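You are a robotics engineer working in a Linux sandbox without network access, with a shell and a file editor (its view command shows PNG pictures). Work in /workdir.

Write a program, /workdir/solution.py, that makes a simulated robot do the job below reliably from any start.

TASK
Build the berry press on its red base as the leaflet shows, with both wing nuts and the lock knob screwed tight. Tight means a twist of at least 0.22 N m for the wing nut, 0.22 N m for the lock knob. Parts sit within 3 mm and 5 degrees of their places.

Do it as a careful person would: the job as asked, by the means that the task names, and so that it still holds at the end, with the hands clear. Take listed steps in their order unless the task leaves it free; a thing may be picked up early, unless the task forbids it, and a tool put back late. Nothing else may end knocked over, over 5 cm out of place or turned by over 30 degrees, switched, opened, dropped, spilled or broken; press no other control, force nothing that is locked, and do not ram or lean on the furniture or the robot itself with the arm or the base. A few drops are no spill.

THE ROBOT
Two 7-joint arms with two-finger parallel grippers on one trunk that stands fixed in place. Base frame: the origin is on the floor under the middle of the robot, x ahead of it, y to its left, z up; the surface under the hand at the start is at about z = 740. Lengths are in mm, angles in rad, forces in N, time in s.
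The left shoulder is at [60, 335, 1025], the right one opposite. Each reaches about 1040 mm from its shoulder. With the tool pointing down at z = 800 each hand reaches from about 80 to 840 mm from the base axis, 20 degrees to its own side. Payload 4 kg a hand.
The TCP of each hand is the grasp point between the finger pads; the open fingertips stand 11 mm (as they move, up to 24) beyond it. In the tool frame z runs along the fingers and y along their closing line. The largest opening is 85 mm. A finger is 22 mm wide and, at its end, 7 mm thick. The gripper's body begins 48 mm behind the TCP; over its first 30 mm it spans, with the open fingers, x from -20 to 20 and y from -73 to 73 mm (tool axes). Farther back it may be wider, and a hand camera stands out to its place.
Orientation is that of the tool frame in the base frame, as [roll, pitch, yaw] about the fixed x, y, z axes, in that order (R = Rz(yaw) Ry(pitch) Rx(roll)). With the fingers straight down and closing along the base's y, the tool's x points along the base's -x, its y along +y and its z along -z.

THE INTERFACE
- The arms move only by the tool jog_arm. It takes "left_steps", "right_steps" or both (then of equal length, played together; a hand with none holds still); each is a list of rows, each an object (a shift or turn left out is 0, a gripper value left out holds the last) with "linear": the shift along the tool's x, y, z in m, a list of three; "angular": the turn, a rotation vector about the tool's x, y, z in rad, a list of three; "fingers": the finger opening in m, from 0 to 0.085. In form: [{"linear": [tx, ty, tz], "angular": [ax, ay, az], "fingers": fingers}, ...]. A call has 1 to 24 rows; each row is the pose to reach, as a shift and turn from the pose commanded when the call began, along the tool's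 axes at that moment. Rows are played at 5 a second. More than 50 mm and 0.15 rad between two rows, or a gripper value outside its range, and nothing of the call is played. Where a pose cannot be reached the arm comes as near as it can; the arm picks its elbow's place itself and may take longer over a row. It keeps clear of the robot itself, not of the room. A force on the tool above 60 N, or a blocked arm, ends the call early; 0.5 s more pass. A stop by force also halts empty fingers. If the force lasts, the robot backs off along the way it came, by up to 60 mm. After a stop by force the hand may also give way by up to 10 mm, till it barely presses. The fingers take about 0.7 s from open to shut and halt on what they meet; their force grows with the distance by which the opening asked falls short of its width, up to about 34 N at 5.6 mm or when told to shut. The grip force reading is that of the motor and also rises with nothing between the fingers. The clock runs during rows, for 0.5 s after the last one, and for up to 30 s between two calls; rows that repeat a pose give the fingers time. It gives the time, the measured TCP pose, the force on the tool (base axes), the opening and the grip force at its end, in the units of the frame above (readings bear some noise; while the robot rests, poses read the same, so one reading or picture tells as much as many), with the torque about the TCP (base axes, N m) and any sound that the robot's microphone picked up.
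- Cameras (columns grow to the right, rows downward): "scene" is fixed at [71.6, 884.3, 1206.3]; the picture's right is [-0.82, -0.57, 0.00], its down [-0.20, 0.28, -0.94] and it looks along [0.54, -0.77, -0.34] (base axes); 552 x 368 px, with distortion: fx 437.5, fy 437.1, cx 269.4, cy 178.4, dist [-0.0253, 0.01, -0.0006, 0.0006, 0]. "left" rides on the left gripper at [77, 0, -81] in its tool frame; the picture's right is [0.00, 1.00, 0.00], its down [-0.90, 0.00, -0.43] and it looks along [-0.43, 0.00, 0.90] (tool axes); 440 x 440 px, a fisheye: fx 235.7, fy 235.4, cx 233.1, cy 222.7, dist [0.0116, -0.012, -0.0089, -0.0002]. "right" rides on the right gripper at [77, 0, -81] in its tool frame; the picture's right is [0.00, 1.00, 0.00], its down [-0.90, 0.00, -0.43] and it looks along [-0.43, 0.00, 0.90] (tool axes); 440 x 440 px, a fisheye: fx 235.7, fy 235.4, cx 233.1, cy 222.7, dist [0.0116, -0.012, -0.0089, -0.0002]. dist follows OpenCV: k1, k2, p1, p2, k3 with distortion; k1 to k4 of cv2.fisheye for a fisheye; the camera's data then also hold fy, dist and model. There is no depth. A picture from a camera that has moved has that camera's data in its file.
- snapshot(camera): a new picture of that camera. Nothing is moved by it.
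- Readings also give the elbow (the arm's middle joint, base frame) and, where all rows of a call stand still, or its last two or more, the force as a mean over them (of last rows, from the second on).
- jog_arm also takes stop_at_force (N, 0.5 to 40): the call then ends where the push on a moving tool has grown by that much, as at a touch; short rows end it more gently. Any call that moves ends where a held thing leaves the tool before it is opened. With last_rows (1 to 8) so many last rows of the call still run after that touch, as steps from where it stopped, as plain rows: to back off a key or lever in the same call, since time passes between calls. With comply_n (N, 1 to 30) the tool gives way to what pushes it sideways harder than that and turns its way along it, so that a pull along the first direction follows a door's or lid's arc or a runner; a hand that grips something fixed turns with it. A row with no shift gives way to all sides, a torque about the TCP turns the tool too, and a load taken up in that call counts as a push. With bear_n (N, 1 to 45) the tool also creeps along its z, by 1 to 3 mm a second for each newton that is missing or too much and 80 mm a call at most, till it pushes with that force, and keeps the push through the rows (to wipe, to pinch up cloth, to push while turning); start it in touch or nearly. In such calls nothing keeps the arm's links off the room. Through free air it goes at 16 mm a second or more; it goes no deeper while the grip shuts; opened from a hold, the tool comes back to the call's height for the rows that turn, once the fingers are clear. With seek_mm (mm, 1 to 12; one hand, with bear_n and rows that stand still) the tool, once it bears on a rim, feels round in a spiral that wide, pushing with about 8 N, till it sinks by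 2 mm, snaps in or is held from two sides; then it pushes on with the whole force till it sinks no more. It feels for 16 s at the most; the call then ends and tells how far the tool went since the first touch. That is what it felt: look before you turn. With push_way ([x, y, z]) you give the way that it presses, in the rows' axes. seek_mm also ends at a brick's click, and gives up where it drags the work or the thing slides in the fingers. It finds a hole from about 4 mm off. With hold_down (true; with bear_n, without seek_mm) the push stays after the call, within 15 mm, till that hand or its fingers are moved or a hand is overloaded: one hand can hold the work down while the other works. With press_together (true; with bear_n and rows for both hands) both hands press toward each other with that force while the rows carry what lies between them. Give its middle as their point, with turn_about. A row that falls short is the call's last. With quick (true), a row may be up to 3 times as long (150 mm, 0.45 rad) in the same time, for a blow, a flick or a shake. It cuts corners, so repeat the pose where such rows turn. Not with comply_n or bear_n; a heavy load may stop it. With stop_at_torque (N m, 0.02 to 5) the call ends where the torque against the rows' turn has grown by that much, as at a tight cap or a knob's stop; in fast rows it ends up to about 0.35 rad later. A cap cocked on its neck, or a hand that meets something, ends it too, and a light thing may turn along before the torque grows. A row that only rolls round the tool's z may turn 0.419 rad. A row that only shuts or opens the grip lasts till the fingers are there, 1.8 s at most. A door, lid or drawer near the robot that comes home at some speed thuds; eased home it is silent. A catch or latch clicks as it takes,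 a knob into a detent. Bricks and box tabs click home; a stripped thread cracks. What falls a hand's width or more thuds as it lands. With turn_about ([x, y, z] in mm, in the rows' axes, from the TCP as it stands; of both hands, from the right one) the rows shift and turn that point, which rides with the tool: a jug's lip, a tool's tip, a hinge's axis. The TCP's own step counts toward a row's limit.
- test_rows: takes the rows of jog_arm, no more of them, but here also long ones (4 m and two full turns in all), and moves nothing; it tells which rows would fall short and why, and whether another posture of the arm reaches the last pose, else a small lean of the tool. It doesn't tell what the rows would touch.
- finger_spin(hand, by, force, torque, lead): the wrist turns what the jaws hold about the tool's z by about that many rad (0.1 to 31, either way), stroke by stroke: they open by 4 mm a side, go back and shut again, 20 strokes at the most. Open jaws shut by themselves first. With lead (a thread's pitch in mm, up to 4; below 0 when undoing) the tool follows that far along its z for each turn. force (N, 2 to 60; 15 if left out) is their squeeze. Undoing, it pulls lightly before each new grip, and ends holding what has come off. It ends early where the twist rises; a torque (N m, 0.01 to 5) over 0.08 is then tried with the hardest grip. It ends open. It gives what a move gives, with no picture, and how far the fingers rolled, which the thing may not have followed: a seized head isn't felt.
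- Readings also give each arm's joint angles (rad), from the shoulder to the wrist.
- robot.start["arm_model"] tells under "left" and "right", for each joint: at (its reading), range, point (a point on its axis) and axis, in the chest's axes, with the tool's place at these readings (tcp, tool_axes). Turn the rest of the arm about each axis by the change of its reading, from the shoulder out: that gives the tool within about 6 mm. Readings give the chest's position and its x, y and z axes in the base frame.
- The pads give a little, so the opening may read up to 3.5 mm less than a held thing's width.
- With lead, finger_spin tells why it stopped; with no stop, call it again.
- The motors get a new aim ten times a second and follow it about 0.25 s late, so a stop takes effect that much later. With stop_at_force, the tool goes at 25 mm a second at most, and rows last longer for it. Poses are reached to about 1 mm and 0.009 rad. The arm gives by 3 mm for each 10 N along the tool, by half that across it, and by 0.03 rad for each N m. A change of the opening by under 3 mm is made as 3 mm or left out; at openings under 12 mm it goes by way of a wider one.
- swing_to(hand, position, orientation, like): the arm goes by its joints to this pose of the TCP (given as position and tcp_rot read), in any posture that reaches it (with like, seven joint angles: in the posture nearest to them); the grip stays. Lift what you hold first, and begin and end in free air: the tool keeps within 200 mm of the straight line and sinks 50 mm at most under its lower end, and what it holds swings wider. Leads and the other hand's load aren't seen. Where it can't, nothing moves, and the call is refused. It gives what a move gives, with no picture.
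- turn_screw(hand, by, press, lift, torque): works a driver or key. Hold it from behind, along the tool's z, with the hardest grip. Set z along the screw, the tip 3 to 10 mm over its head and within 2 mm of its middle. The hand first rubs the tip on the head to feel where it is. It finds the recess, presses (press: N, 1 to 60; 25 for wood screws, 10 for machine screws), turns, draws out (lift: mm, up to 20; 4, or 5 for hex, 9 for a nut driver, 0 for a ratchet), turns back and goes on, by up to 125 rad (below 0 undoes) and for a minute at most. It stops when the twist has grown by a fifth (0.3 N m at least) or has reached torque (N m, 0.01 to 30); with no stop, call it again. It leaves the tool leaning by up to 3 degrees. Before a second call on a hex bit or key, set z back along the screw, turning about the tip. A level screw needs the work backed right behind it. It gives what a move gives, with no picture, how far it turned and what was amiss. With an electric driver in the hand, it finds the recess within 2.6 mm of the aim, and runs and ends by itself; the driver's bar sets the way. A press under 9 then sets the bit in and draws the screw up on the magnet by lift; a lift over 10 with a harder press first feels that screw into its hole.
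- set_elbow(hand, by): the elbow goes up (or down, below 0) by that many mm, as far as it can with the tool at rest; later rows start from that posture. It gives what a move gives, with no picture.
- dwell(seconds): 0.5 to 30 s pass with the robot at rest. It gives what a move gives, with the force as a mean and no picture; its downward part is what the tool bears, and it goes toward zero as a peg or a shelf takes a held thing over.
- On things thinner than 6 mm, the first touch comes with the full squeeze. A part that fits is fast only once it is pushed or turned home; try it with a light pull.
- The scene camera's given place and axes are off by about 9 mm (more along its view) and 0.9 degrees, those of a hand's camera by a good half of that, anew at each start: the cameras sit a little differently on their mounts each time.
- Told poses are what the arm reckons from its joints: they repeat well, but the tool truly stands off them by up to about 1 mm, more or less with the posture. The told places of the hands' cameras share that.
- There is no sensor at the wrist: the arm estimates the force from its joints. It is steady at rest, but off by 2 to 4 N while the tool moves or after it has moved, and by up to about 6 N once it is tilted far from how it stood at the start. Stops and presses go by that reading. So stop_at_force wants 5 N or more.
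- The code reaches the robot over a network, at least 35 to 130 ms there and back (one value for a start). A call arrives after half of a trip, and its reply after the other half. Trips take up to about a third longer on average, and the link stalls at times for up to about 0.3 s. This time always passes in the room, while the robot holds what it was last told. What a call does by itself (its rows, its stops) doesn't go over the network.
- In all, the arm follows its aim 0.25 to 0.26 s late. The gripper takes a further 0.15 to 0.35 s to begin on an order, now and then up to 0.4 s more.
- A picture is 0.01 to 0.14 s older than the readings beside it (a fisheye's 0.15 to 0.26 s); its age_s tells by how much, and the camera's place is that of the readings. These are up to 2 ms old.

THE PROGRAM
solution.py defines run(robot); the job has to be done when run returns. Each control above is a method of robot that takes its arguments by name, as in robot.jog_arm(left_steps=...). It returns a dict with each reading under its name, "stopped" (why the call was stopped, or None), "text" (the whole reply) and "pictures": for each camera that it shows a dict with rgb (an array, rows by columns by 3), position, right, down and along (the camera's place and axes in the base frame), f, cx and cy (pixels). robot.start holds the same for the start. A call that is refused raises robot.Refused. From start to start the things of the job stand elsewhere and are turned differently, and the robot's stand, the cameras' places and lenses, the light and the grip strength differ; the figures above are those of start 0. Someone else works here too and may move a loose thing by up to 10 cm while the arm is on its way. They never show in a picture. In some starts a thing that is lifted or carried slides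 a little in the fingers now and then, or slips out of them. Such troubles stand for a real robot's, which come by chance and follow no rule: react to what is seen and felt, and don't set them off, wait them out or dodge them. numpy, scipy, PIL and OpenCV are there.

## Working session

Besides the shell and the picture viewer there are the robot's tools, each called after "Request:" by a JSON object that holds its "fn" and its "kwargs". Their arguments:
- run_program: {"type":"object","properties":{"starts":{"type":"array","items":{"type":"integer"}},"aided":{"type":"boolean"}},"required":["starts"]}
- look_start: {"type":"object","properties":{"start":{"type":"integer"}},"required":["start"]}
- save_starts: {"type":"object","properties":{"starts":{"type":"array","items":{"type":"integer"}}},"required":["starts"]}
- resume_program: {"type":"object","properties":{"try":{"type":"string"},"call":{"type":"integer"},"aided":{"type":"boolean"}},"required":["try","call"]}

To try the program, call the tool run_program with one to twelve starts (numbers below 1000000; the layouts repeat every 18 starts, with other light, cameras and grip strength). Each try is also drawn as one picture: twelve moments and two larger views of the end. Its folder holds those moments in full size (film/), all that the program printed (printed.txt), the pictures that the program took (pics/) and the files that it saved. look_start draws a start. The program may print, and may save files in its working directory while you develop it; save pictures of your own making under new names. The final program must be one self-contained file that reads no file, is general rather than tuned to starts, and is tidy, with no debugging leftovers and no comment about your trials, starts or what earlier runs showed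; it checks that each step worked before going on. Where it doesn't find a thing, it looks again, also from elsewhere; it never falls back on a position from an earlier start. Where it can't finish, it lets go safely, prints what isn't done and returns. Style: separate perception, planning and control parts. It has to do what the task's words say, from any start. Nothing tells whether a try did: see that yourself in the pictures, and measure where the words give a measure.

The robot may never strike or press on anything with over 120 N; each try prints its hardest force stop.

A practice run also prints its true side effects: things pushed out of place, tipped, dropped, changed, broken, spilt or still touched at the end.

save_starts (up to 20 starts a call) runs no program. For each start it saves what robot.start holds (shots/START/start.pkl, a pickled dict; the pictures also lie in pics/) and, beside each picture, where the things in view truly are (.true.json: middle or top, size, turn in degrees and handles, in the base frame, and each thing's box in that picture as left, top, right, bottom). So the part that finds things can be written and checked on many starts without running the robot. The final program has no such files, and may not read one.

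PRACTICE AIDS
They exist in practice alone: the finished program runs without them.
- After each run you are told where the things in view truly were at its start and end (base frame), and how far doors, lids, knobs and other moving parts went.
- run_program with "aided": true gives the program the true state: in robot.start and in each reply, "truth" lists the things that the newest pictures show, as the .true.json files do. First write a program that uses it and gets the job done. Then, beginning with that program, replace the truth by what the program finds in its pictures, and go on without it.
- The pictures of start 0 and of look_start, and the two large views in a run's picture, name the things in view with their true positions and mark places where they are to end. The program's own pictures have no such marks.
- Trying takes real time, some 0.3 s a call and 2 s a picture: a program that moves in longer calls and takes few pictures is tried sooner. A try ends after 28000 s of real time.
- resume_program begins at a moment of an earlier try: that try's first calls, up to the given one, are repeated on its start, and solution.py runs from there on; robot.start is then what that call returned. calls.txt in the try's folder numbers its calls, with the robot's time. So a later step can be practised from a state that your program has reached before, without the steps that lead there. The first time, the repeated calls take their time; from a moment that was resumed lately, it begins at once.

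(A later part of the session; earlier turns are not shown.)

Request:
{"fn": "run_program", "kwargs": {"starts": [4073,4074,4075,4076,4077,4078,4079,4080,4081,4082,4083,4084]}}

```text
start 4073: the program ran to its end; ended at 1639 s after 911 calls; force stops 0; side effects: none; picture: runs/030_start4073/film.png
truly, at the start (base frame, mm): berry press base middle [574.0, -16.0, 849.0], turned 177.0 degrees; oak stave middle [699.0, 173.0, 746.0], turned 40.0 degrees; oak stave middle [744.0, 42.0, 746.0], turned 18.0 degrees; oak stave middle [632.0, 448.0, 746.0], turned -83.0 degrees; oak stave middle [876.0, 248.0, 746.0], turned 27.0 degrees; oak stave middle [583.0, 330.0, 760.0], turned 36.0 degrees; oak stave middle [723.0, 117.0, 746.0], turned -119.0 degrees; oak stave middle [618.0, 182.0, 746.0], turned 83.0 degrees; oak stave middle [746.0, -102.0, 746.0], turned 146.0 degrees; basket hoop middle [497.0, 269.0, 751.0], turned 171.0 degrees; sieve sleeve middle [762.0, -242.0, 802.0], turned 116.0 degrees; wooden plunger middle [666.0, -468.0, 804.0], turned -99.0 degrees; press crossbar middle [449.0, -275.0, 799.0], turned -82.0 degrees; press handle middle [631.0, -214.0, 749.0], turned -108.0 degrees; wing nut middle [655.0, -336.0, 749.0], turned 16.0 degrees; wing nut middle [536.0, -332.0, 749.0], turned 149.0 degrees
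truly, at the end (base frame, mm): berry press base middle [574.0, -16.0, 849.0], turned 177.0 degrees; oak stave middle [535.0, 14.0, 837.0], turned -48.0 degrees; oak stave middle [576.0, 29.0, 837.0], turned -93.0 degrees; oak stave middle [616.0, 11.0, 837.0], turned 42.0 degrees; oak stave middle [531.0, -66.0, 837.0], turned 42.0 degrees; oak stave middle [630.0, -30.0, 837.0], turned 177.0 degrees; oak stave middle [516.0, -25.0, 837.0], turned -3.0 degrees; oak stave middle [612.0, -70.0, 837.0], turned -48.0 degrees; oak stave middle [571.0, -85.0, 837.0], turned 87.0 degrees; basket hoop middle [573.0, -29.0, 886.0], turned -12.0 degrees; sieve sleeve middle [573.0, -29.0, 842.0], turned 141.0 degrees; wooden plunger middle [574.0, -28.0, 844.0], turned -40.0 degrees; press crossbar middle [574.0, -28.0, 963.0], turned 177.0 degrees; press handle middle [573.0, -28.0, 993.0], turned -4.0 degrees; wing nut middle [679.0, -33.0, 958.0], turned 131.0 degrees; wing nut middle [467.0, -23.0, 958.0], turned 155.0 degrees

start 4074: the program ran to its end; ended at 1569 s after 905 calls; force stops 0; side effects: none; picture: runs/030_start4074/film.png
truly, at the start (base frame, mm): berry press base middle [664.0, -64.0, 849.0], turned 15.0 degrees; oak stave middle [851.0, 290.0, 746.0], turned -44.0 degrees; oak stave middle [554.0, 164.0, 763.0], turned 6.0 degrees; oak stave middle [718.0, 372.0, 746.0], turned 138.0 degrees; oak stave middle [623.0, 320.0, 797.0], turned -93.0 degrees; oak stave middle [542.0, 457.0, 746.0], turned 56.0 degrees; oak stave middle [830.0, 160.0, 746.0], turned -80.0 degrees; oak stave middle [756.0, 341.0, 754.0], turned -44.0 degrees; oak stave middle [813.0, 179.0, 758.0], turned 95.0 degrees; basket hoop middle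 [521.0, 159.0, 751.0], turned -94.0 degrees; sieve sleeve middle [721.0, -288.0, 802.0], turned -167.0 degrees; wooden plunger middle [778.0, -413.0, 804.0], turned -163.0 degrees; press crossbar middle [459.0, -246.0, 793.0], turned -99.0 degrees; press handle middle [592.0, -300.0, 749.0], turned 108.0 degrees; wing nut middle [540.0, -493.0, 749.0], turned -14.0 degrees; wing nut middle [726.0, -500.0, 749.0], turned -1.0 degrees
truly, at the end (base frame, mm): berry press base middle [664.0, -64.0, 849.0], turned 15.0 degrees; oak stave middle [716.0, -38.0, 837.0], turned -165.0 degrees; oak stave middle [710.0, -81.0, 837.0], turned -30.0 degrees; oak stave middle [611.0, -24.0, 837.0], turned -30.0 degrees; oak stave middle [646.0, 2.0, 837.0], turned -75.0 degrees; oak stave middle [632.0, -101.0, 837.0], turned -120.0 degrees; oak stave middle [675.0, -108.0, 837.0], turned -76.0 degrees; oak stave middle [606.0, -67.0, 837.0], turned -165.0 degrees; oak stave middle [690.0, -3.0, 837.0], turned 60.0 degrees; basket hoop middle [661.0, -52.0, 886.0], turned -96.0 degrees; sieve sleeve middle [661.0, -52.0, 842.0], turned -167.0 degrees; wooden plunger middle [661.0, -53.0, 844.0], turned -132.0 degrees; press crossbar middle [662.0, -51.0, 963.0], turned -165.0 degrees; press handle middle [661.0, -52.0, 993.0], turned 14.0 degrees; wing nut middle [763.0, -26.0, 958.0], turned 145.0 degrees; wing nut middle [558.0, -79.0, 958.0], turned 145.0 degrees

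start 4075: the program ran to its end; ended at 1571 s after 901 calls; force stops 0; side effects: none; picture: runs/030_start4075/film.png
truly, at the start (base frame, mm): berry press base middle [614.0, 70.0, 849.0], turned -90.0 degrees; oak stave middle [649.0, 521.0, 746.0], turned 120.0 degrees; oak stave middle [760.0, 219.0, 760.0], turned -67.0 degrees; oak stave middle [702.0, 509.0, 746.0], turned -55.0 degrees; oak stave middle [560.0, 416.0, 758.0], turned 88.0 degrees; oak stave middle [743.0, 228.0, 751.0], turned 113.0 degrees; oak stave middle [433.0, 185.0, 746.0], turned -11.0 degrees; oak stave middle [800.0, 49.0, 746.0], turned -159.0 degrees; oak stave middle [457.0, 549.0, 746.0], turned -155.0 degrees; basket hoop middle [512.0, 312.0, 751.0], turned -91.0 degrees; sieve sleeve middle [710.0, -144.0, 802.0], turned -11.0 degrees; wooden plunger middle [699.0, -288.0, 804.0], turned 122.0 degrees; press crossbar middle [518.0, -232.0, 799.0], turned -92.0 degrees; press handle middle [813.0, -186.0, 749.0], turned 81.0 degrees; wing nut middle [446.0, -27.0, 749.0], turned 166.0 degrees; wing nut middle [583.0, -196.0, 749.0], turned 115.0 degrees
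truly, at the end (base frame, mm): berry press base middle [614.0, 70.0, 849.0], turned -90.0 degrees; oak stave middle [568.0, 70.0, 837.0], turned 0.0 degrees; oak stave middle [625.0, 127.0, 837.0], turned 90.0 degrees; oak stave middle [665.0, 29.0, 837.0], turned 135.0 degrees; oak stave middle [585.0, 110.0, 837.0], turned -45.0 degrees; oak stave middle [585.0, 29.0, 837.0], turned 45.0 degrees; oak stave middle [625.0, 12.0, 837.0], turned 90.0 degrees; oak stave middle [682.0, 70.0, 837.0], turned 0.0 degrees; oak stave middle [666.0, 110.0, 837.0], turned 45.0 degrees; basket hoop middle [624.0, 70.0, 886.0], turned -151.0 degrees; sieve sleeve middle [626.0, 70.0, 842.0], turned -23.0 degrees; wooden plunger middle [625.0, 69.0, 844.0], turned 168.0 degrees; press crossbar middle [625.0, 70.0, 963.0], turned 90.0 degrees; press handle middle [625.0, 70.0, 993.0], turned 90.0 degrees; wing nut middle [625.0, 176.0, 958.0], turned 35.0 degrees; wing nut middle [625.0, -36.0, 958.0], turned 140.0 degrees

start 4076: the program ran to its end; ended at 2000 s after 1203 calls; force stops 0; side effects: none; picture: runs/030_start4076/film.png
truly, at the start (base frame, mm): berry press base middle [664.0, 70.0, 849.0], turned -90.0 degrees; oak stave middle [481.0, 499.0, 746.0], turned 61.0 degrees; oak stave middle [828.0, 488.0, 746.0], turned 157.0 degrees; oak stave middle [672.0, 330.0, 797.0], turned -161.0 degrees; oak stave middle [672.0, 241.0, 746.0], turned -96.0 degrees; oak stave middle [488.0, 424.0, 797.0], turned 45.0 degrees; oak stave middle [489.0, 175.0, 746.0], turned -130.0 degrees; oak stave middle [723.0, 515.0, 746.0], turned 94.0 degrees; oak stave middle [841.0, -82.0, 746.0], turned 151.0 degrees; basket hoop middle [570.0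, 320.0, 751.0], turned -90.0 degrees; sieve sleeve middle [680.0, -158.0, 802.0], turned 19.0 degrees; wooden plunger middle [919.0, -238.0, 804.0], turned 157.0 degrees; press crossbar middle [717.0, -371.0, 789.0], turned 177.0 degrees; press handle middle [514.0, 17.0, 749.0], turned -73.0 degrees; wing nut middle [581.0, -147.0, 749.0], turned 94.0 degrees; wing nut middle [600.0, -294.0, 749.0], turned 146.0 degrees
truly, at the end (base frame, mm): berry press base middle [664.0, 70.0, 849.0], turned -90.0 degrees; oak stave middle [715.0, 110.0, 837.0], turned 45.0 degrees; oak stave middle [675.0, 13.0, 837.0], turned 90.0 degrees; oak stave middle [635.0, 110.0, 837.0], turned 135.0 degrees; oak stave middle [634.0, 29.0, 837.0], turned 45.0 degrees; oak stave middle [675.0, 127.0, 837.0], turned -90.0 degrees; oak stave middle [618.0, 69.0, 837.0], turned 0.0 degrees; basket hoop middle [675.0, 71.0, 886.0], turned 45.0 degrees; sieve sleeve middle [675.0, 70.0, 842.0], turned 54.0 degrees; wooden plunger middle [676.0, 69.0, 844.0], turned -180.0 degrees; press crossbar middle [675.0, 70.0, 963.0], turned -90.0 degrees; press handle middle [675.0, 70.0, 993.0], turned -90.0 degrees; wing nut middle [675.0, 176.0, 958.0], turned 86.0 degrees; wing nut middle [675.0, -36.0, 958.0], turned 64.0 degrees; lock knob middle [667.0, 64.0, 1018.0], turned 177.0 degrees
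Stopped: a lock knob is nowhere to be seen. Not done: 1 x lock knob

start 4077: the program ran to its end; ended at 1592 s after 887 calls; force stops 0; side effects: none; picture: runs/030_start4077/film.png
truly, at the start (base frame, mm): berry press base middle [675.0, 88.0, 849.0], turned -179.0 degrees; oak stave middle [490.0, 480.0, 746.0], turned 84.0 degrees; oak stave middle [577.0, 547.0, 746.0], turned -1.0 degrees; oak stave middle [491.0, 55.0, 746.0], turned 167.0 degrees; oak stave middle [653.0, 400.0, 797.0], turned 69.0 degrees; oak stave middle [558.0, 409.0, 746.0], turned -116.0 degrees; oak stave middle [612.0, 443.0, 746.0], turned 26.0 degrees; oak stave middle [844.0, 311.0, 746.0], turned 3.0 degrees; oak stave middle [757.0, 279.0, 778.0], turned 9.0 degrees; basket hoop middle [468.0, 294.0, 751.0], turned -106.0 degrees; sieve sleeve middle [662.0, -196.0, 802.0], turned 93.0 degrees; wooden plunger middle [632.0, -372.0, 804.0], turned 93.0 degrees; press crossbar middle [475.0, -253.0, 799.0], turned -84.0 degrees; press handle middle [549.0, -163.0, 749.0], turned 88.0 degrees; wing nut middle [486.0, -88.0, 749.0], turned 14.0 degrees; wing nut middle [699.0, -86.0, 749.0], turned -41.0 degrees
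truly, at the end (base frame, mm): berry press base middle [675.0, 87.0, 849.0], turned -179.0 degrees; oak stave middle [675.0, 133.0, 837.0], turned -89.0 degrees; oak stave middle [635.0, 35.0, 837.0], turned 46.0 degrees; oak stave middle [715.0, 117.0, 837.0], turned 46.0 degrees; oak stave middle [635.0, 116.0, 837.0], turned 136.0 degrees; oak stave middle [733.0, 77.0, 837.0], turned 1.0 degrees; oak stave middle [618.0, 75.0, 837.0], turned 1.0 degrees; oak stave middle [716.0, 36.0, 837.0], turned -44.0 degrees; oak stave middle [676.0, 19.0, 837.0], turned 91.0 degrees; basket hoop middle [675.0, 76.0, 886.0], turned 45.0 degrees; sieve sleeve middle [674.0, 76.0, 842.0], turned 135.0 degrees; wooden plunger middle [675.0, 75.0, 844.0], turned 127.0 degrees; press crossbar middle [676.0, 76.0, 963.0], turned 1.0 degrees; press handle middle [676.0, 76.0, 993.0], turned -179.0 degrees; wing nut middle [569.0, 75.0, 958.0], turned 43.0 degrees; wing nut middle [781.0, 77.0, 958.0], turned 132.0 degrees

start 4078: the program ran to its end; ended at 1592 s after 895 calls; force stops 0; side effects: none; picture: runs/030_start4078/film.png
truly, at the start (base frame, mm): berry press base middle [429.0, -514.0, 849.0], turned -43.0 degrees; oak stave middle [880.0, -241.0, 797.0], turned 127.0 degrees; oak stave middle [774.0, -272.0, 751.0], turned -70.0 degrees; oak stave middle [680.0, -91.0, 746.0], turned -29.0 degrees; oak stave middle [798.0, -506.0, 746.0], turned 103.0 degrees; oak stave middle [604.0, -348.0, 746.0], turned -96.0 degrees; oak stave middle [466.0, -332.0, 746.0], turned -29.0 degrees; oak stave middle [646.0, -563.0, 746.0], turned 93.0 degrees; oak stave middle [907.0, -383.0, 746.0], turned -127.0 degrees; basket hoop middle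 [577.0, -253.0, 751.0], turned 57.0 degrees; sieve sleeve middle [365.0, -716.0, 802.0], turned -157.0 degrees; wooden plunger middle [383.0, -903.0, 804.0], turned -144.0 degrees; press crossbar middle [125.0, -777.0, 755.0], turned -153.0 degrees; press handle middle [562.0, -673.0, 749.0], turned -171.0 degrees; wing nut middle [465.0, -810.0, 749.0], turned -63.0 degrees; wing nut middle [193.0, -893.0, 749.0], turned 169.0 degrees
truly, at the end (base frame, mm): berry press base middle [429.0, -515.0, 849.0], turned -43.0 degrees; oak stave middle [478.0, -545.0, 837.0], turned 137.0 degrees; oak stave middle [380.0, -508.0, 837.0], turned -178.0 degrees; oak stave middle [439.0, -563.0, 837.0], turned 92.0 degrees; oak stave middle [476.0, -464.0, 837.0], turned -133.0 degrees; oak stave middle [494.0, -504.0, 837.0], turned 2.0 degrees; oak stave middle [398.0, -548.0, 837.0], turned 47.0 degrees; oak stave middle [435.0, -449.0, 837.0], turned -88.0 degrees; oak stave middle [395.0, -467.0, 837.0], turned -43.0 degrees; basket hoop middle [437.0, -506.0, 886.0], turned 89.0 degrees; sieve sleeve middle [436.0, -507.0, 842.0], turned -163.0 degrees; wooden plunger middle [437.0, -507.0, 844.0], turned -171.0 degrees; press crossbar middle [437.0, -505.0, 963.0], turned -43.0 degrees; press handle middle [437.0, -505.0, 993.0], turned -43.0 degrees; wing nut middle [514.0, -579.0, 958.0], turned 94.0 degrees; wing nut middle [359.0, -434.0, 958.0], turned -24.0 degrees

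start 4079: the program ran to its end; ended at 1598 s after 904 calls; force stops 0; side effects: none; picture: runs/030_start4079/film.png
truly, at the start (base frame, mm): berry press base middle [675.0, -90.0, 849.0], turned -86.0 degrees; oak stave middle [615.0, 244.0, 746.0], turned -4.0 degrees; oak stave middle [620.0, 88.0, 746.0], turned -11.0 degrees; oak stave middle [859.0, 317.0, 746.0], turned 148.0 degrees; oak stave middle [579.0, 333.0, 746.0], turned -165.0 degrees; oak stave middle [477.0, 346.0, 746.0], turned -176.0 degrees; oak stave middle [472.0, 280.0, 746.0], turned 12.0 degrees; oak stave middle [786.0, 231.0, 768.0], turned 0.0 degrees; oak stave middle [657.0, 319.0, 752.0], turned -135.0 degrees; basket hoop middle [498.0, 161.0, 751.0], turned -5.0 degrees; sieve sleeve middle [789.0, -339.0, 802.0], turned -52.0 degrees; wooden plunger middle [556.0, -562.0, 804.0], turned -131.0 degrees; press crossbar middle [414.0, -413.0, 789.0], turned -93.0 degrees; press handle middle [531.0, -123.0, 749.0], turned 89.0 degrees; wing nut middle [400.0, -152.0, 749.0], turned -98.0 degrees; wing nut middle [635.0, -264.0, 749.0], turned 6.0 degrees
truly, at the end (base frame, mm): berry press base middle [675.0, -90.0, 849.0], turned -86.0 degrees; oak stave middle [743.0, -85.0, 837.0], turned 4.0 degrees; oak stave middle [644.0, -52.0, 837.0], turned -42.0 degrees; oak stave middle [649.0, -132.0, 837.0], turned 49.0 degrees; oak stave middle [683.0, -32.0, 837.0], turned -86.0 degrees; oak stave middle [629.0, -93.0, 837.0], turned -176.0 degrees; oak stave middle [724.0, -46.0, 837.0], turned -131.0 degrees; basket hoop middle [686.0, -88.0, 886.0], turned 29.0 degrees; sieve sleeve middle [687.0, -89.0, 842.0], turned -41.0 degrees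; wooden plunger middle [686.0, -89.0, 844.0], turned -83.0 degrees; press crossbar middle [687.0, -88.0, 963.0], turned 94.0 degrees; press handle middle [686.0, -89.0, 993.0], turned 94.0 degrees; wing nut middle [680.0, 17.0, 958.0], turned 31.0 degrees; wing nut middle [693.0, -195.0, 958.0], turned 111.0 degrees; lock knob middle [687.0, -88.0, 1017.0], turned 34.0 degrees

start 4080: the program ran to its end; ended at 1620 s after 941 calls; force stops 0; side effects: none; picture: runs/030_start4080/film.png
truly, at the start (base frame, mm): berry press base middle [705.0, 143.0, 849.0], turned 178.0 degrees; oak stave middle [526.0, 615.0, 746.0], turned 11.0 degrees; oak stave middle [491.0, 237.0, 746.0], turned 77.0 degrees; oak stave middle [638.0, 535.0, 746.0], turned -21.0 degrees; oak stave middle [672.0, 496.0, 752.0], turned -82.0 degrees; oak stave middle [849.0, 502.0, 746.0], turned 113.0 degrees; oak stave middle [712.0, 212.0, 746.0], turned 24.0 degrees; oak stave middle [780.0, 483.0, 751.0], turned -136.0 degrees; oak stave middle [819.0, 377.0, 751.0], turned 180.0 degrees; basket hoop middle [500.0, 375.0, 751.0], turned -85.0 degrees; sieve sleeve middle [496.0, 89.0, 802.0], turned 124.0 degrees; wooden plunger middle [765.0, -68.0, 804.0], turned -156.0 degrees; press crossbar middle [524.0, -295.0, 789.0], turned -95.0 degrees; press handle middle [594.0, -64.0, 749.0], turned -88.0 degrees; wing nut middle [587.0, -352.0, 749.0], turned 34.0 degrees; wing nut middle [517.0, -43.0, 749.0], turned 65.0 degrees
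truly, at the end (base frame, mm): berry press base middle [705.0, 143.0, 849.0], turned 178.0 degrees; oak stave middle [662.0, 93.0, 837.0], turned 43.0 degrees; oak stave middle [666.0, 173.0, 837.0], turned -47.0 degrees; oak stave middle [647.0, 134.0, 837.0], turned -2.0 degrees; oak stave middle [746.0, 170.0, 837.0], turned -137.0 degrees; oak stave middle [761.0, 129.0, 837.0], turned -2.0 degrees; oak stave middle [743.0, 90.0, 837.0], turned 133.0 degrees; oak stave middle [702.0, 75.0, 837.0], turned -92.0 degrees; oak stave middle [707.0, 188.0, 837.0], turned -92.0 degrees; basket hoop middle [704.0, 131.0, 886.0], turned 154.0 degrees; sieve sleeve middle [704.0, 131.0, 842.0], turned 108.0 degrees; wooden plunger middle [704.0, 131.0, 844.0], turned -143.0 degrees; press crossbar middle [703.0, 131.0, 963.0], turned -3.0 degrees; press handle middle [704.0, 131.0, 993.0], turned -2.0 degrees; wing nut middle [598.0, 136.0, 958.0], turned 131.0 degrees; wing nut middle [810.0, 127.0, 958.0], turned -5.0 degrees

start 4081: the program ran to its end; ended at 10 s after 4 calls; force stops 0; side effects: none; picture: runs/030_start4081/film.png
truly, at the start (base frame, mm): berry press base middle [613.0, -30.0, 849.0], turned -90.0 degrees; oak stave middle [483.0, 439.0, 746.0], turned -105.0 degrees; oak stave middle [752.0, 14.0, 746.0], turned -157.0 degrees; oak stave middle [688.0, 132.0, 746.0], turned 177.0 degrees; oak stave middle [806.0, 124.0, 746.0], turned -58.0 degrees; oak stave middle [501.0, 391.0, 746.0], turned -176.0 degrees; oak stave middle [664.0, 456.0, 746.0], turned -140.0 degrees; oak stave middle [441.0, 318.0, 746.0], turned -12.0 degrees; oak stave middle [414.0, 237.0, 746.0], turned -153.0 degrees; basket hoop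 middle [533.0, 188.0, 751.0], turned -93.0 degrees; sieve sleeve middle [700.0, -302.0, 802.0], turned -142.0 degrees; wooden plunger middle [768.0, -458.0, 804.0], turned -84.0 degrees; press crossbar middle [442.0, -103.0, 789.0], turned -97.0 degrees; press handle middle [767.0, -138.0, 749.0], turned 83.0 degrees; wing nut middle [610.0, -477.0, 749.0], turned -161.0 degrees; wing nut middle [542.0, -195.0, 749.0], turned -92.0 degrees
truly, at the end (base frame, mm): berry press base middle [613.0, -30.0, 849.0], turned -90.0 degrees; oak stave middle [483.0, 439.0, 746.0], turned -105.0 degrees; oak stave middle [752.0, 14.0, 746.0], turned -157.0 degrees; oak stave middle [688.0, 132.0, 746.0], turned 177.0 degrees; oak stave middle [806.0, 124.0, 746.0], turned -58.0 degrees; oak stave middle [501.0, 391.0, 746.0], turned -176.0 degrees; oak stave middle [664.0, 456.0, 746.0], turned -140.0 degrees; oak stave middle [441.0, 318.0, 746.0], turned -12.0 degrees; oak stave middle [414.0, 237.0, 746.0], turned -153.0 degrees; basket hoop middle [533.0, 188.0, 751.0], turned -93.0 degrees; sieve sleeve middle [700.0, -302.0, 802.0], turned -142.0 degrees; wooden plunger middle [768.0, -458.0, 804.0], turned -84.0 degrees; press crossbar middle [442.0, -103.0, 789.0], turned -97.0 degrees; press handle middle [767.0, -138.0, 749.0], turned 83.0 degrees; wing nut middle [610.0, -477.0, 749.0], turned -161.0 degrees; wing nut middle [542.0, -195.0, 749.0], turned -92.0 degrees
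solution.py:586: RuntimeWarning: Mean of empty slice.
  grey = np.sort([p['rgb'].mean(2, dtype=np.float32) for p in pictures], axis=0)[len(pictures) // 2:].mean(0)
  ret = ret.dtype.type(ret / rcount)
Stopped: list index out of range. Not done: 8 x stave, 1 x hoop, 1 x sleeve, 1 x plunger, 1 x crossbar, 2 x wing nut, 1 x handle, 1 x lock knob

start 4082: the program ran to its end; ended at 1821 s after 1007 calls; force stops 0; side effects: none; picture: runs/030_start4082/film.png
truly, at the start (base frame, mm): berry press base middle [627.0, -90.0, 849.0], turned -89.0 degrees; oak stave middle [464.0, 443.0, 746.0], turned -12.0 degrees; oak stave middle [586.0, 381.0, 746.0], turned -151.0 degrees; oak stave middle [718.0, 322.0, 746.0], turned -165.0 degrees; oak stave middle [473.0, -59.0, 746.0], turned 80.0 degrees; oak stave middle [816.0, 148.0, 746.0], turned 169.0 degrees; oak stave middle [556.0, 83.0, 746.0], turned 90.0 degrees; oak stave middle [840.0, 294.0, 746.0], turned -47.0 degrees; oak stave middle [671.0, 67.0, 746.0], turned 123.0 degrees; basket hoop middle [529.0, 199.0, 751.0], turned 172.0 degrees; sieve sleeve middle [713.0, -286.0, 802.0], turned -17.0 degrees; wooden plunger middle [782.0, -432.0, 804.0], turned 33.0 degrees; press crossbar middle [384.0, -271.0, 755.0], turned 93.0 degrees; press handle middle [663.0, -566.0, 749.0], turned 22.0 degrees; wing nut middle [786.0, -96.0, 749.0], turned -71.0 degrees; wing nut middle [659.0, -397.0, 749.0], turned -175.0 degrees
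truly, at the end (base frame, mm): berry press base middle [627.0, -90.0, 849.0], turned -89.0 degrees; oak stave middle [581.0, -90.0, 837.0], turned 0.0 degrees; oak stave middle [598.0, -50.0, 837.0], turned -44.0 degrees; oak stave middle [599.0, -130.0, 837.0], turned -134.0 degrees; oak stave middle [678.0, -49.0, 837.0], turned -135.0 degrees; oak stave middle [638.0, -33.0, 837.0], turned 91.0 degrees; basket hoop middle [638.0, -88.0, 886.0], turned 150.0 degrees; sieve sleeve middle [639.0, -90.0, 842.0], turned 45.0 degrees; wooden plunger middle [638.0, -90.0, 844.0], turned 75.0 degrees; press crossbar middle [638.0, -90.0, 963.0], turned -90.0 degrees; press handle middle [638.0, -90.0, 993.0], turned 92.0 degrees; wing nut middle [638.0, 16.0, 958.0], turned -93.0 degrees; wing nut middle [639.0, -196.0, 958.0], turned 133.0 degrees; lock knob middle [638.0, -90.0, 1017.0], turned -111.0 degrees

start 4083: the program ran to its end; ended at 1674 s after 893 calls; force stops 0; side effects: bp nut0 on the floor; picture: runs/030_start4083/film.png
truly, at the start (base frame, mm): berry press base middle [614.0, 20.0, 849.0], turned -90.0 degrees; oak stave middle [711.0, 462.0, 746.0], turned 139.0 degrees; oak stave middle [804.0, 191.0, 746.0], turned -74.0 degrees; oak stave middle [556.0, 41.0, 746.0], turned -15.0 degrees; oak stave middle [647.0, 165.0, 746.0], turned 113.0 degrees; oak stave middle [496.0, 378.0, 746.0], turned 14.0 degrees; oak stave middle [603.0, 420.0, 746.0], turned 30.0 degrees; oak stave middle [419.0, 138.0, 746.0], turned 172.0 degrees; oak stave middle [729.0, 182.0, 797.0], turned -163.0 degrees; basket hoop middle [520.0, 270.0, 751.0], turned -90.0 degrees; sieve sleeve middle [893.0, -284.0, 802.0], turned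 -77.0 degrees; wooden plunger middle [703.0, -441.0, 804.0], turned 69.0 degrees; press crossbar middle [495.0, -387.0, 794.0], turned -76.0 degrees; press handle middle [714.0, -206.0, 749.0], turned 127.0 degrees; wing nut middle [777.0, 68.0, 749.0], turned 49.0 degrees; wing nut middle [627.0, -315.0, 749.0], turned -54.0 degrees
truly, at the end (base frame, mm): berry press base middle [613.0, 20.0, 849.0], turned -90.0 degrees; oak stave middle [585.0, 60.0, 837.0], turned -45.0 degrees; oak stave middle [625.0, -37.0, 837.0], turned 90.0 degrees; oak stave middle [585.0, -21.0, 837.0], turned 45.0 degrees; oak stave middle [625.0, 77.0, 837.0], turned -90.0 degrees; oak stave middle [568.0, 20.0, 837.0], turned 0.0 degrees; oak stave middle [665.0, -21.0, 837.0], turned -45.0 degrees; oak stave middle [665.0, 60.0, 837.0], turned -135.0 degrees; basket hoop middle [625.0, 20.0, 886.0], turned 60.0 degrees; sieve sleeve middle [625.0, 20.0, 842.0], turned -69.0 degrees; wooden plunger middle [625.0, 21.0, 844.0], turned 112.0 degrees; press crossbar middle [625.0, 21.0, 963.0], turned 90.0 degrees; press handle middle [714.0, -206.0, 749.0], turned 127.0 degrees; lock knob middle [431.0, 443.0, 754.0], turned 170.0 degrees; crossbar rest middle [475.0, -270.0, 753.0], turned -90.0 degrees
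Stopped: a wing nut is nowhere to be seen. Not done: 1 x wing nut, 1 x handle, 1 x lock knob

start 4084: the program ran to its end; ended at 1362 s after 768 calls; force stops 0; side effects: none; picture: runs/030_start4084/film.png
truly, at the start (base frame, mm): berry press base middle [482.0, 465.0, 849.0], turned -104.0 degrees; oak stave middle [550.0, 803.0, 746.0], turned -166.0 degrees; oak stave middle [465.0, 924.0, 746.0], turned -24.0 degrees; oak stave middle [547.0, 644.0, 746.0], turned 96.0 degrees; oak stave middle [324.0, 933.0, 746.0], turned 99.0 degrees; oak stave middle [207.0, 831.0, 746.0], turned 143.0 degrees; oak stave middle [223.0, 517.0, 746.0], turned -173.0 degrees; oak stave middle [312.0, 609.0, 746.0], turned -103.0 degrees; oak stave middle [610.0, 661.0, 746.0], turned 146.0 degrees; basket hoop middle [110.0, 730.0, 751.0], turned 136.0 degrees; sieve sleeve middle [741.0, 384.0, 802.0], turned -30.0 degrees; wooden plunger middle [949.0, 391.0, 804.0], turned -65.0 degrees; press crossbar middle [654.0, 196.0, 792.0], turned 142.0 degrees; press handle middle [694.0, 286.0, 749.0], turned -61.0 degrees; wing nut middle [865.0, 129.0, 749.0], turned 147.0 degrees; wing nut middle [815.0, 218.0, 749.0], turned 64.0 degrees
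truly, at the end (base frame, mm): berry press base middle [486.0, 466.0, 849.0], turned -100.0 degrees; oak stave middle [450.0, 431.0, 837.0], turned 35.0 degrees; oak stave middle [442.0, 474.0, 837.0], turned -10.0 degrees; oak stave middle [465.0, 511.0, 837.0], turned -55.0 degrees; oak stave middle [507.0, 519.0, 838.0], turned -100.0 degrees; basket hoop middle [522.0, 462.0, 878.0], turned -155.0 degrees; sieve sleeve middle [497.0, 465.0, 842.0], turned 143.0 degrees; wooden plunger middle [498.0, 464.0, 844.0], turned -137.0 degrees; press crossbar middle [498.0, 464.0, 963.0], turned 80.0 degrees; press handle middle [694.0, 286.0, 749.0], turned -61.0 degrees; lock knob middle [266.0, 707.0, 754.0], turned -53.0 degrees; stave holder middle [399.0, 739.0, 756.0], turned -45.0 degrees
Stopped: a crossbar is nowhere to be seen. Not done: 1 x crossbar, 2 x wing nut, 1 x handle, 1 x lock knob
```

```bash
cd /workdir; cat runs/030_start4081/calls.txt | cut -c1-600; ls runs/030_start4081 runs/030_start4081/pics; cat dev/rp.py; cat dev/cs.py
```

```text
1 3.0 s jog_arm
2 5.2 s jog_arm
3 7.4 s jog_arm
4 9.5 s jog_arm
runs/030_start4081:
calls.txt
film
film.png
pics
printed.txt
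solution.py

runs/030_start4081/pics:
000_left.json
000_left.png
000_right.json
000_right.png
000_scene.json
000_scene.png
"""offline replay of a clean run's pictures"""
from lk import *
import os,warnings; warnings.simplefilter('ignore'); cv2.setNumThreads(1)
class Run:
    def __init__(s,name):
        s.d=sorted(glob.glob(f'/workdir/runs/*{name}'))[-1]
        s.files=dict(sorted((int(f.split('/')[-1].split('_')[0]),f) for f in glob.glob(s.d+'/pics/*.json') if 'true' not in f and '/000_' not in f))
        c=s.d+'/replay.pkl'
        if not os.path.exists(c):
            ns=[]
            for n in s.files:
                if s.pic(n)['position'][2]<1085 or len(ns)>=16: break
                ns.append(n)
            mounts={k:calibrate_mount([s.pic(n) for n in ns if s.side(n)==k]) if sum(s.side(n)==k for n in ns)>3 else CAMERA for k in SIDES}
            s.mounts=mounts; s.gain={k:np.ones(3) for k in SIDES}
            s.table=guess_table([dict(json.load(open(f)),rgb=cv2.imread(f[:-4]+'png')[...,::-1].copy()) for f in glob.glob(s.d+'/pics/000_*.json')])
            s.table.fit([s.view(n,85,True) for n in ns],[20,20,0.01,1e-4,1e-4,0.05],widths=(8,6,4,3,2,1))
            V=[s.view(n,85,True) for n in ns]
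            gain={k:np.median([v.gain for v,n in zip(V,ns) if s.side(n)==k] or [np.ones(3)],axis=0) for k in SIDES}
            things=[find_leaflet(V,s.table)]
            things+=find_things(V,s.table.pose@pose([-70,0,0]),TABLE_HALF+[-45,25],3.0,dict(STOCK),s.table,things)
            for t in things: settle(t,[o for o in things if o is not t])
            pickle.dump((ns,mounts,gain,s.table.pose,[(t.kind.name,t.pose) for t in things]),open(c,'wb'))
        s.ns,s.mounts,s.gain,T,things=pickle.load(open(c,'rb')); s.table=Thing(TABLE,T); s.things=[Thing(KINDS[k],T) for k,T in things]
    def the(s,kind): return next(t for t in s.things if t.kind is kind)
    def side(s,n): return 'left' if 'left' in s.files[n].split('/')[-1] else 'right'
    def pic(s,n):
        p=json.load(open(s.files[n])); p['rgb']=cv2.imread(s.files[n][:-4]+'png')[...,::-1].copy(); return p
    def tool(s,n): return told_pose(s.pic(n))@inverse(CAMERA)
    def view(s,n,width=85,balance=False):
        T=s.tool(n); v=View(s.pic(n),T@s.mounts[s.side(n)],[(round(width),T)]); v.gain=s.gain[s.side(n)]; v.n=n
        if balance: v.balance(s.table.pose)
        return v
def make_state(r,startno,call,loose,fitted,tight=(),parked=(True,False),name=None):
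    things=list(loose)+list(fitted)
    st=dict(call=call,start={k:v for k,v in start(startno).items() if k!='truth'},table=r.table.pose,things=[(t.kind.name,t.pose,.7,1.,1.) for t in things],
        fitted=[things.index(t) for t in fitted],tight=[things.index(t) for t in tight],views=[[] for t in things],arms=[(r.mounts[k],r.gain[k],p,None,None) for k,p in zip(SIDES,parked)])
    f=f'{r.d}/state_{name or call}.pkl'; pickle.dump(st,open(f,'wb')); return f
def built(r,upto):
    base=r.the(BASE); out=[]
    for k in PARTS[:PARTS.index(upto)+1]:
        if k is NUT: out+=[Thing(k,T) for T in seats_of(k,base)[::8]]
        else: out+=[Thing(k,T) for T in seats_of(k,base if SEATS[k].on is BASE else next(t for t in out if t.kind is CROSSBAR))]
    return out
# contact sheet of a clean run: python3 dev/cs.py RUN call0 call1 [size] [cols]
import sys,glob,json,cv2,numpy as np,os
run=sorted(glob.glob(f'/workdir/runs/*{sys.argv[1]}*'))[-1]
t0,t1=float(sys.argv[2]),float(sys.argv[3]); S=int(sys.argv[4]) if len(sys.argv)>4 else 260; C=int(sys.argv[5]) if len(sys.argv)>5 else 6
T={int(l.split()[0]):float(l.split()[1]) for l in open(run+'/calls.txt')}
pics=sorted((int(os.path.basename(p).split('_')[0]),p) for p in glob.glob(run+'/pics/*.png'))
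ims=[]
for n,p in pics:
    if t0<=n<=t1:
        im=cv2.resize(cv2.imread(p),(S,S),interpolation=cv2.INTER_AREA); j=json.load(open(p[:-3]+'json'))
        for k,s in enumerate([f'{os.path.basename(p)[:-8]} {T.get(n,0):.0f}s',str([round(v) for v in j['position']])]):
            cv2.putText(im,s,(2,12+13*k),0,.42,(0,0,0),3); cv2.putText(im,s,(2,12+13*k),0,.42,(0,255,255),1)
        ims.append(im)
print(run,len(ims))
ims+= [ims[0]*0]*(-len(ims)%C)
cv2.imwrite('/workdir/view/cs.png',np.vstack([np.hstack(ims[i:i+C]) for i in range(0,len(ims),C)]))
```

View /workdir/runs/030_start4081/film.png

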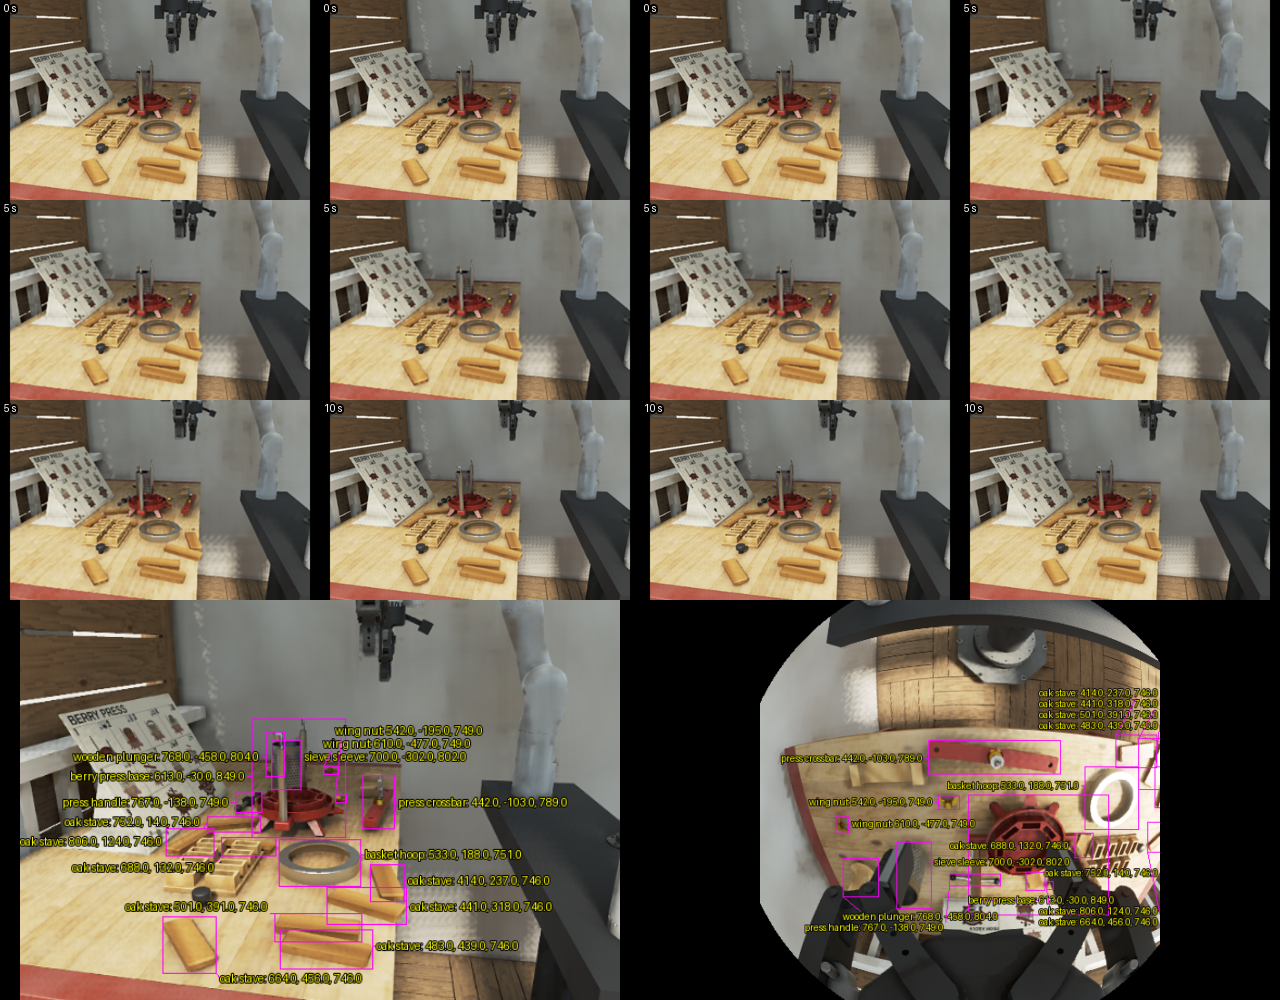

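Request:
{"fn": "save_starts", "kwargs": {"starts": [4081]}}

```text
shots/4081: start.pkl, pics/000_scene.true.json, pics/000_right.true.json, pics/000_left.true.json
```

```bash
cd /workdir; grep -n "def \|^class " src/c_perception.py; grep -n "def guess_table" -B2 -A42 src/c_perception.py; cat dev/dry.py | head -80
```

```text
22:def told_pose(picture):
27:def tint_of(name, channels):
42:class View:
45:    def __init__(self, picture, camera, grippers=()):
53:    def wary(self, margin):
60:    def channels(self):
63:    def project(self, points):
77:    def in_frame(self, pixels):
82:    def sees(self, points, others=()):
94:    def sample(image, pixels, how=cv2.INTER_LINEAR):
98:    def colours(self, pixels, how=cv2.INTER_LINEAR):
101:    def balance(self, table):
112:    def edges_near(self, points, tangents, reach):
127:    def slopes(self, points, normal):
133:def settle_on_edges(jacobian, offsets, weights, width, prior, pull):
146:def calibrate_mount(pictures):
155:    def view(error):
175:def camera_pose(picture, tool, mount):
180:class Thing:
183:    def __init__(self, kind, T):
189:    def middle(self):
193:    def score(self):
196:    def hides(self, points, eye):
206:    def gap(self, points, radii=0.0, cap=1.0):
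216:    def lines_in(self, view, others):
225:    def fit(self, views, spread, others=(), widths=(2.5, 1.5, 1, 0.7), axes=np.eye(3)):
249:    def judge(self, views, others=()):
267:class Flat:
271:    def __init__(self, view, window, cell, low, high, table, known):
296:    def cast(self, points):
301:    def tint(self, name):
310:    def lifted(self, image, height, size):
319:class Evidence:
322:    def __init__(self, views, window, half, cell, table, known=(), border=130):
334:    def gather(self, images, height):
340:    def edges(self, height):
346:    def add(self, total, layer, offset, share):
350:    def search(self, kind, rests, count):
382:def top_lines(kind, rest, most=56):
392:def yaws_of(kind, rest, step):
408:def nearest_views(views, point, most=5):
414:def clashes(thing, others):
429:def best_fit(kind, T, views, others, widths=(2.5, 1.5, 1, 0.7)):
445:def reconsider(thing, others):
458:def shake(thing, others, rounds):
469:def plausible(kind, T, table, others):
476:def least_score(thing):
482:def find_things(views, window, half, cell, wanted, table, known):
508:def find_leaflet(views, table):
515:def find_rest(bar, views, table, others):
523:def guess_table(pictures):
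543:    def best_place(yaw):
557:def level_poses(thing):
568:def laid_level(thing):
572:def settle(thing, others):
584:def refit(thing, views, others):
597:def fit_standing(parts, views, others):
609:def most_likely(kind, T, views, others, steady, loose, guesses, axes=np.eye(3), pinch=None):
627:def fit_in_hand(kind, T, tool, pinch, view, others, doubt):
640:def fit_on_seat(kind, T, views, others):
650:def fit_on_thread(kind, T, sink, views, others):
657:def misfit(kind, T, wanted):
521-
522-
523:def guess_table(pictures):
524-    """The table's rough pose, from where the pictures show light wood and the red strips at its ends."""
525-    cell = 8.0
526-    x, y = np.meshgrid(np.arange(-500, 1500, cell), np.arange(-1500, 1500, cell))
527-    plane = np.dstack([x, y, 0 * x + TABLE_Z])
528-    votes = 0
529-    for picture in pictures:
530-        view = View(picture, told_pose(picture))
531-        hue, depth, light = cv2.split(cv2.cvtColor(cv2.GaussianBlur(view.rgb, (0, 0), 0.8), cv2.COLOR_RGB2HSV))
532-        warm = (hue > 11) & (hue < 28) & (depth > 43) & (light > 40)
533-        masks = np.dstack([warm & (light > 0.72 * np.percentile(light[warm], 92)),
534-                           ((hue < 7) | (hue > 167)) & (depth > 63), light > 0]) & (light > 45)[..., None]
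535-        if view.fisheye:
536-            masks[290:] = False
537-        ahead = (plane - view.eye) @ view.camera[:3, 2:3] > 0
538-        votes = votes + view.sample(masks.astype(np.float32), view.project(plane)) * ahead
539-    wood, red, seen = cv2.split(votes)
540-    wood, red = (2 * wood - seen + red) / np.maximum(seen, 1), red / np.maximum(seen, 1)
541-    around = np.dstack(np.meshgrid(*[np.arange(-800, 801, cell)] * 2))
542-
543-    def best_place(yaw):
544-        deep, wide = abs(around @ heading(yaw)[:2]), abs(around @ heading(yaw + np.pi / 2)[:2])
545-        top = (deep < 350) & (wide < 600)
546-        strips = top & (wide > 555)
547-        expected = 1.0 * (top & ~strips) - 0.7 * ((deep < 290) & (wide < 495)) - ((deep < 410) & (wide < 660) & ~top)
548-        score = sum(cv2.filter2D(image, -1, kernel.astype(np.float32), borderType=cv2.BORDER_CONSTANT)
549-                    for image, kernel in ((wood, expected), (red, 4 * strips)))
550-        return score.max(), yaw, plane.reshape(-1, 3)[score.argmax()].tolist()
551-
552-    yaw = max(map(best_place, np.radians(np.arange(-88, 90, 4))))[1]
553-    _, yaw, at = max(map(best_place, yaw + np.radians(np.arange(-3, 3.1, 0.5))))
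554-    return Thing(TABLE, pose(at, Z * yaw))
555-
556-
557-def level_poses(thing):
558-    """The poses in which a thing can rest on the bare table where it is, and how far off each is (mm)."""
559-    kind = thing.kind
560-    for rest, twin in itertools.product(kind.rests, kind.twins):
561-        up = thing.pose[:3, :3] @ (rest @ twin)[2, :3]
562-        T = turned(thing.pose, unit(np.cross(up, Z)) * np.arccos(np.clip(up[2], -1, 1)), thing.middle)
563-        T = shifted(T, Z * (TABLE_Z - carry(T, kind.corners)[:, 2].min()))
564-        if abs(T[2, :3] @ (rest @ twin)[2, :3]) > 0.99:
565-            yield T, norm(carry(T, kind.corners) - carry(thing.pose, kind.corners)).max()
from data import *
import sol,os
from sol import *
cv2.setNumThreads(1); import warnings; warnings.simplefilter('ignore')
VERB=os.environ.get('V')
class Fake:
    class Refused(Exception): pass
    def __init__(s,st):
        s.start=st; s.ch={k:Chain(st,k) for k in SIDES}; s.q={k:s.ch[k].told.copy() for k in SIDES}; s.T={k:s.ch[k].forward(s.q[k][None])[0][0] for k in SIDES}; s.w={k:85 for k in SIDES}; s.t=0; s.hold=0; s.swings=0; s.short=0
    def reply(s):
        r={'stopped':None}
        for k in SIDES:
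            r[k+'_position']=s.T[k][:3,3]; r[k+'_tcp_rot']=Rotation.from_matrix(s.T[k][:3,:3]).as_euler('xyz'); r[k+'_joint angles']=s.q[k]; r[k+'_gripper_width']=s.w[k]; r[k+'_contact_force']=r[k+'_moment']=[0,0,0]
        return r
    def jog_arm(s,left_steps=None,right_steps=None,**kw):
        k='left' if left_steps else 'right'; rows=left_steps or right_steps
        P=[s.T[k]]+[s.T[k]@pose(np.array(r['linear'])*1000,r['angular']) for r in rows]
        for a,b in zip(P,P[1:]): assert norm((a-b)[:3,3])<50 and norm(turn_between(a,b))<.42
        Q=s.ch[k].track(s.q[k],np.array(P))
        if Q is None: s.short+=1; print('   SHORT',P[-1][:3,3],s.q[k])
        else: s.q[k]=Q[-1]; s.T[k]=P[-1]
        if 'fingers' in rows[-1]: s.w[k]=rows[-1]['fingers']*1000 or s.hold
        s.t+=.6+sum(max(.2,norm((a-b)[:3,3])/25*('stop_at_force' in kw)) for a,b in zip(P,P[1:])); return s.reply()
    def swing_to(s,hand,position,orientation,like):
        T=pose(position,Rotation.from_euler('xyz',orientation).as_matrix()); c=s.ch[hand]; q=np.array(like)
        for _ in range(8):
            F,p,a=(x[0] for x in c.forward(q[None])); J=np.hstack([np.cross(a,F[:3,3]-p)/1000,a]).T; q=q+J.T@np.linalg.solve(J@J.T+1e-4*np.eye(6),np.r_[(T-F)[:3,3]/1000,turn_between(F,T)])
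        s.t+=1+abs(q-s.q[hand]).max()/.35; s.q[hand]=q; s.T[hand]=T; s.swings+=1; return s.reply()
    def dwell(s,seconds): s.t+=seconds; return s.reply()
    def snapshot(s,camera): return {'pictures':{camera:None}}
Arm.look=lambda s:None
Job.confirm=lambda *a:np.eye(4)
Job.check_load=lambda *a:True
Job.find_on_thread=lambda *a:8
Job.measure_press=lambda s,arm,view,kind:s.the(SEATS[kind].on).pose
Job.check_seated=lambda s,arm,thing,home:setattr(thing,"pose",s.the(SEATS[thing.kind].on).pose@home)
sol.log=lambda *a:None; sol.vs=lambda *a:''; sol.fit_on_thread=lambda k,T,*a:Thing(k,T)
class D: reply={'text':''}
sol.D=D
obt=Room.best_twist
def bt(s,thing,*a):
    w=obt(s,thing,*a); s.log.append(f'TW{w and w.arm.side[0]}{w and tilt(w.tool)}'); return w
Room.best_twist=bt
owo=Room.way_to_the_open
def wo(s,*a): s.log.append('OPEN'); return owo(s,*a)
Room.way_to_the_open=wo
osh=Job.shove
def sh(s,p):
    s.log.append(f'SHOVE{p.thing.kind.name[-4:]}{p.thing.middle[:2].round()}{p.moves[-1][:2,3].round()}t{tilt(p.tool)}'); osh(s,p); t=Thing(p.thing.kind,p.end); s.room.things.append(t)
Job.shove=sh
oi=Mishap.__init__
def mi(s,m): CUR[0].log.append('!'+m[:22].replace(' ','_')); oi(s,m)
Mishap.__init__=mi; CUR=[0]
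Lookout.search=Lookout.views_of=lambda *a:[]
def tilt(T): return round(np.degrees(np.arccos(np.clip(-T[2,2],-1,1))))
of=Job.fetch
def fetch(s,p):
    p.arm.robot.hold=p.width;  s.log.append(f'{p.thing.kind.name[-5:]}:{p.arm.side[0]}{tilt(p.tool)}/w{p.width:.0f}/c{p.cost:.1f}'+(f'/moves{len(p.moves)}:{norm((p.moves[-1]@p.tool-p.tool)[:2,3]):.0f}' if p.moves[-1][:2,3].any() else '')); of(s,p)
Job.fetch=fetch
orl=Job.release
def rel(s,arm):
    s.log[-1]+=f'>{tilt(arm.pose)}'+('T' if arm.carried.pose[2,3]<775 or arm.load.kind is STAVE and norm((arm.carried.pose-s.the(BASE).pose)[:2,3])>70 else ''); return orl(s,arm)
Job.release=rel
def once(f,static):
    def g(*a):
        next(f(*a)); yield 6, True
    return staticmethod(g) if static else g
Job.fork_strokes=once(Job.fork_strokes,False); Job.grip_strokes=once(Job.grip_strokes,True)
def go(n):
    t0=time.process_time(); R=Fake(start(n)); J=Job(R); J.log=J.room.log=[]; CUR[0]=J; table,W=world(n)
    J.room.floor=TABLE_Z+235; shots=J.lookout.tour([(*x,365) for x in J.lookout.STATIONS]); J.room.floor=TABLE_Z; ts=R.t
    J.room.table.pose=table; J.room.things=W; V=survey(n)[1]
    for t in W: t.views=nearest_views(V,t.middle); settle(t,J.room.without(t))
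    try:
        for kind in PARTS:
            for _ in range(sum(t.kind is kind for t in W)): J.fit(kind)
    except Stuck as e: J.log.append('STUCK '+str(e))
    J.withdraw()
    print(n,'shots',len(shots),f'survey {ts:.0f}s total {R.t:.0f}s cpu {time.process_time()-t0:.0f} swings',R.swings,'short',R.short,' '.join(J.log),flush=True)
if __name__=='__main__':
```

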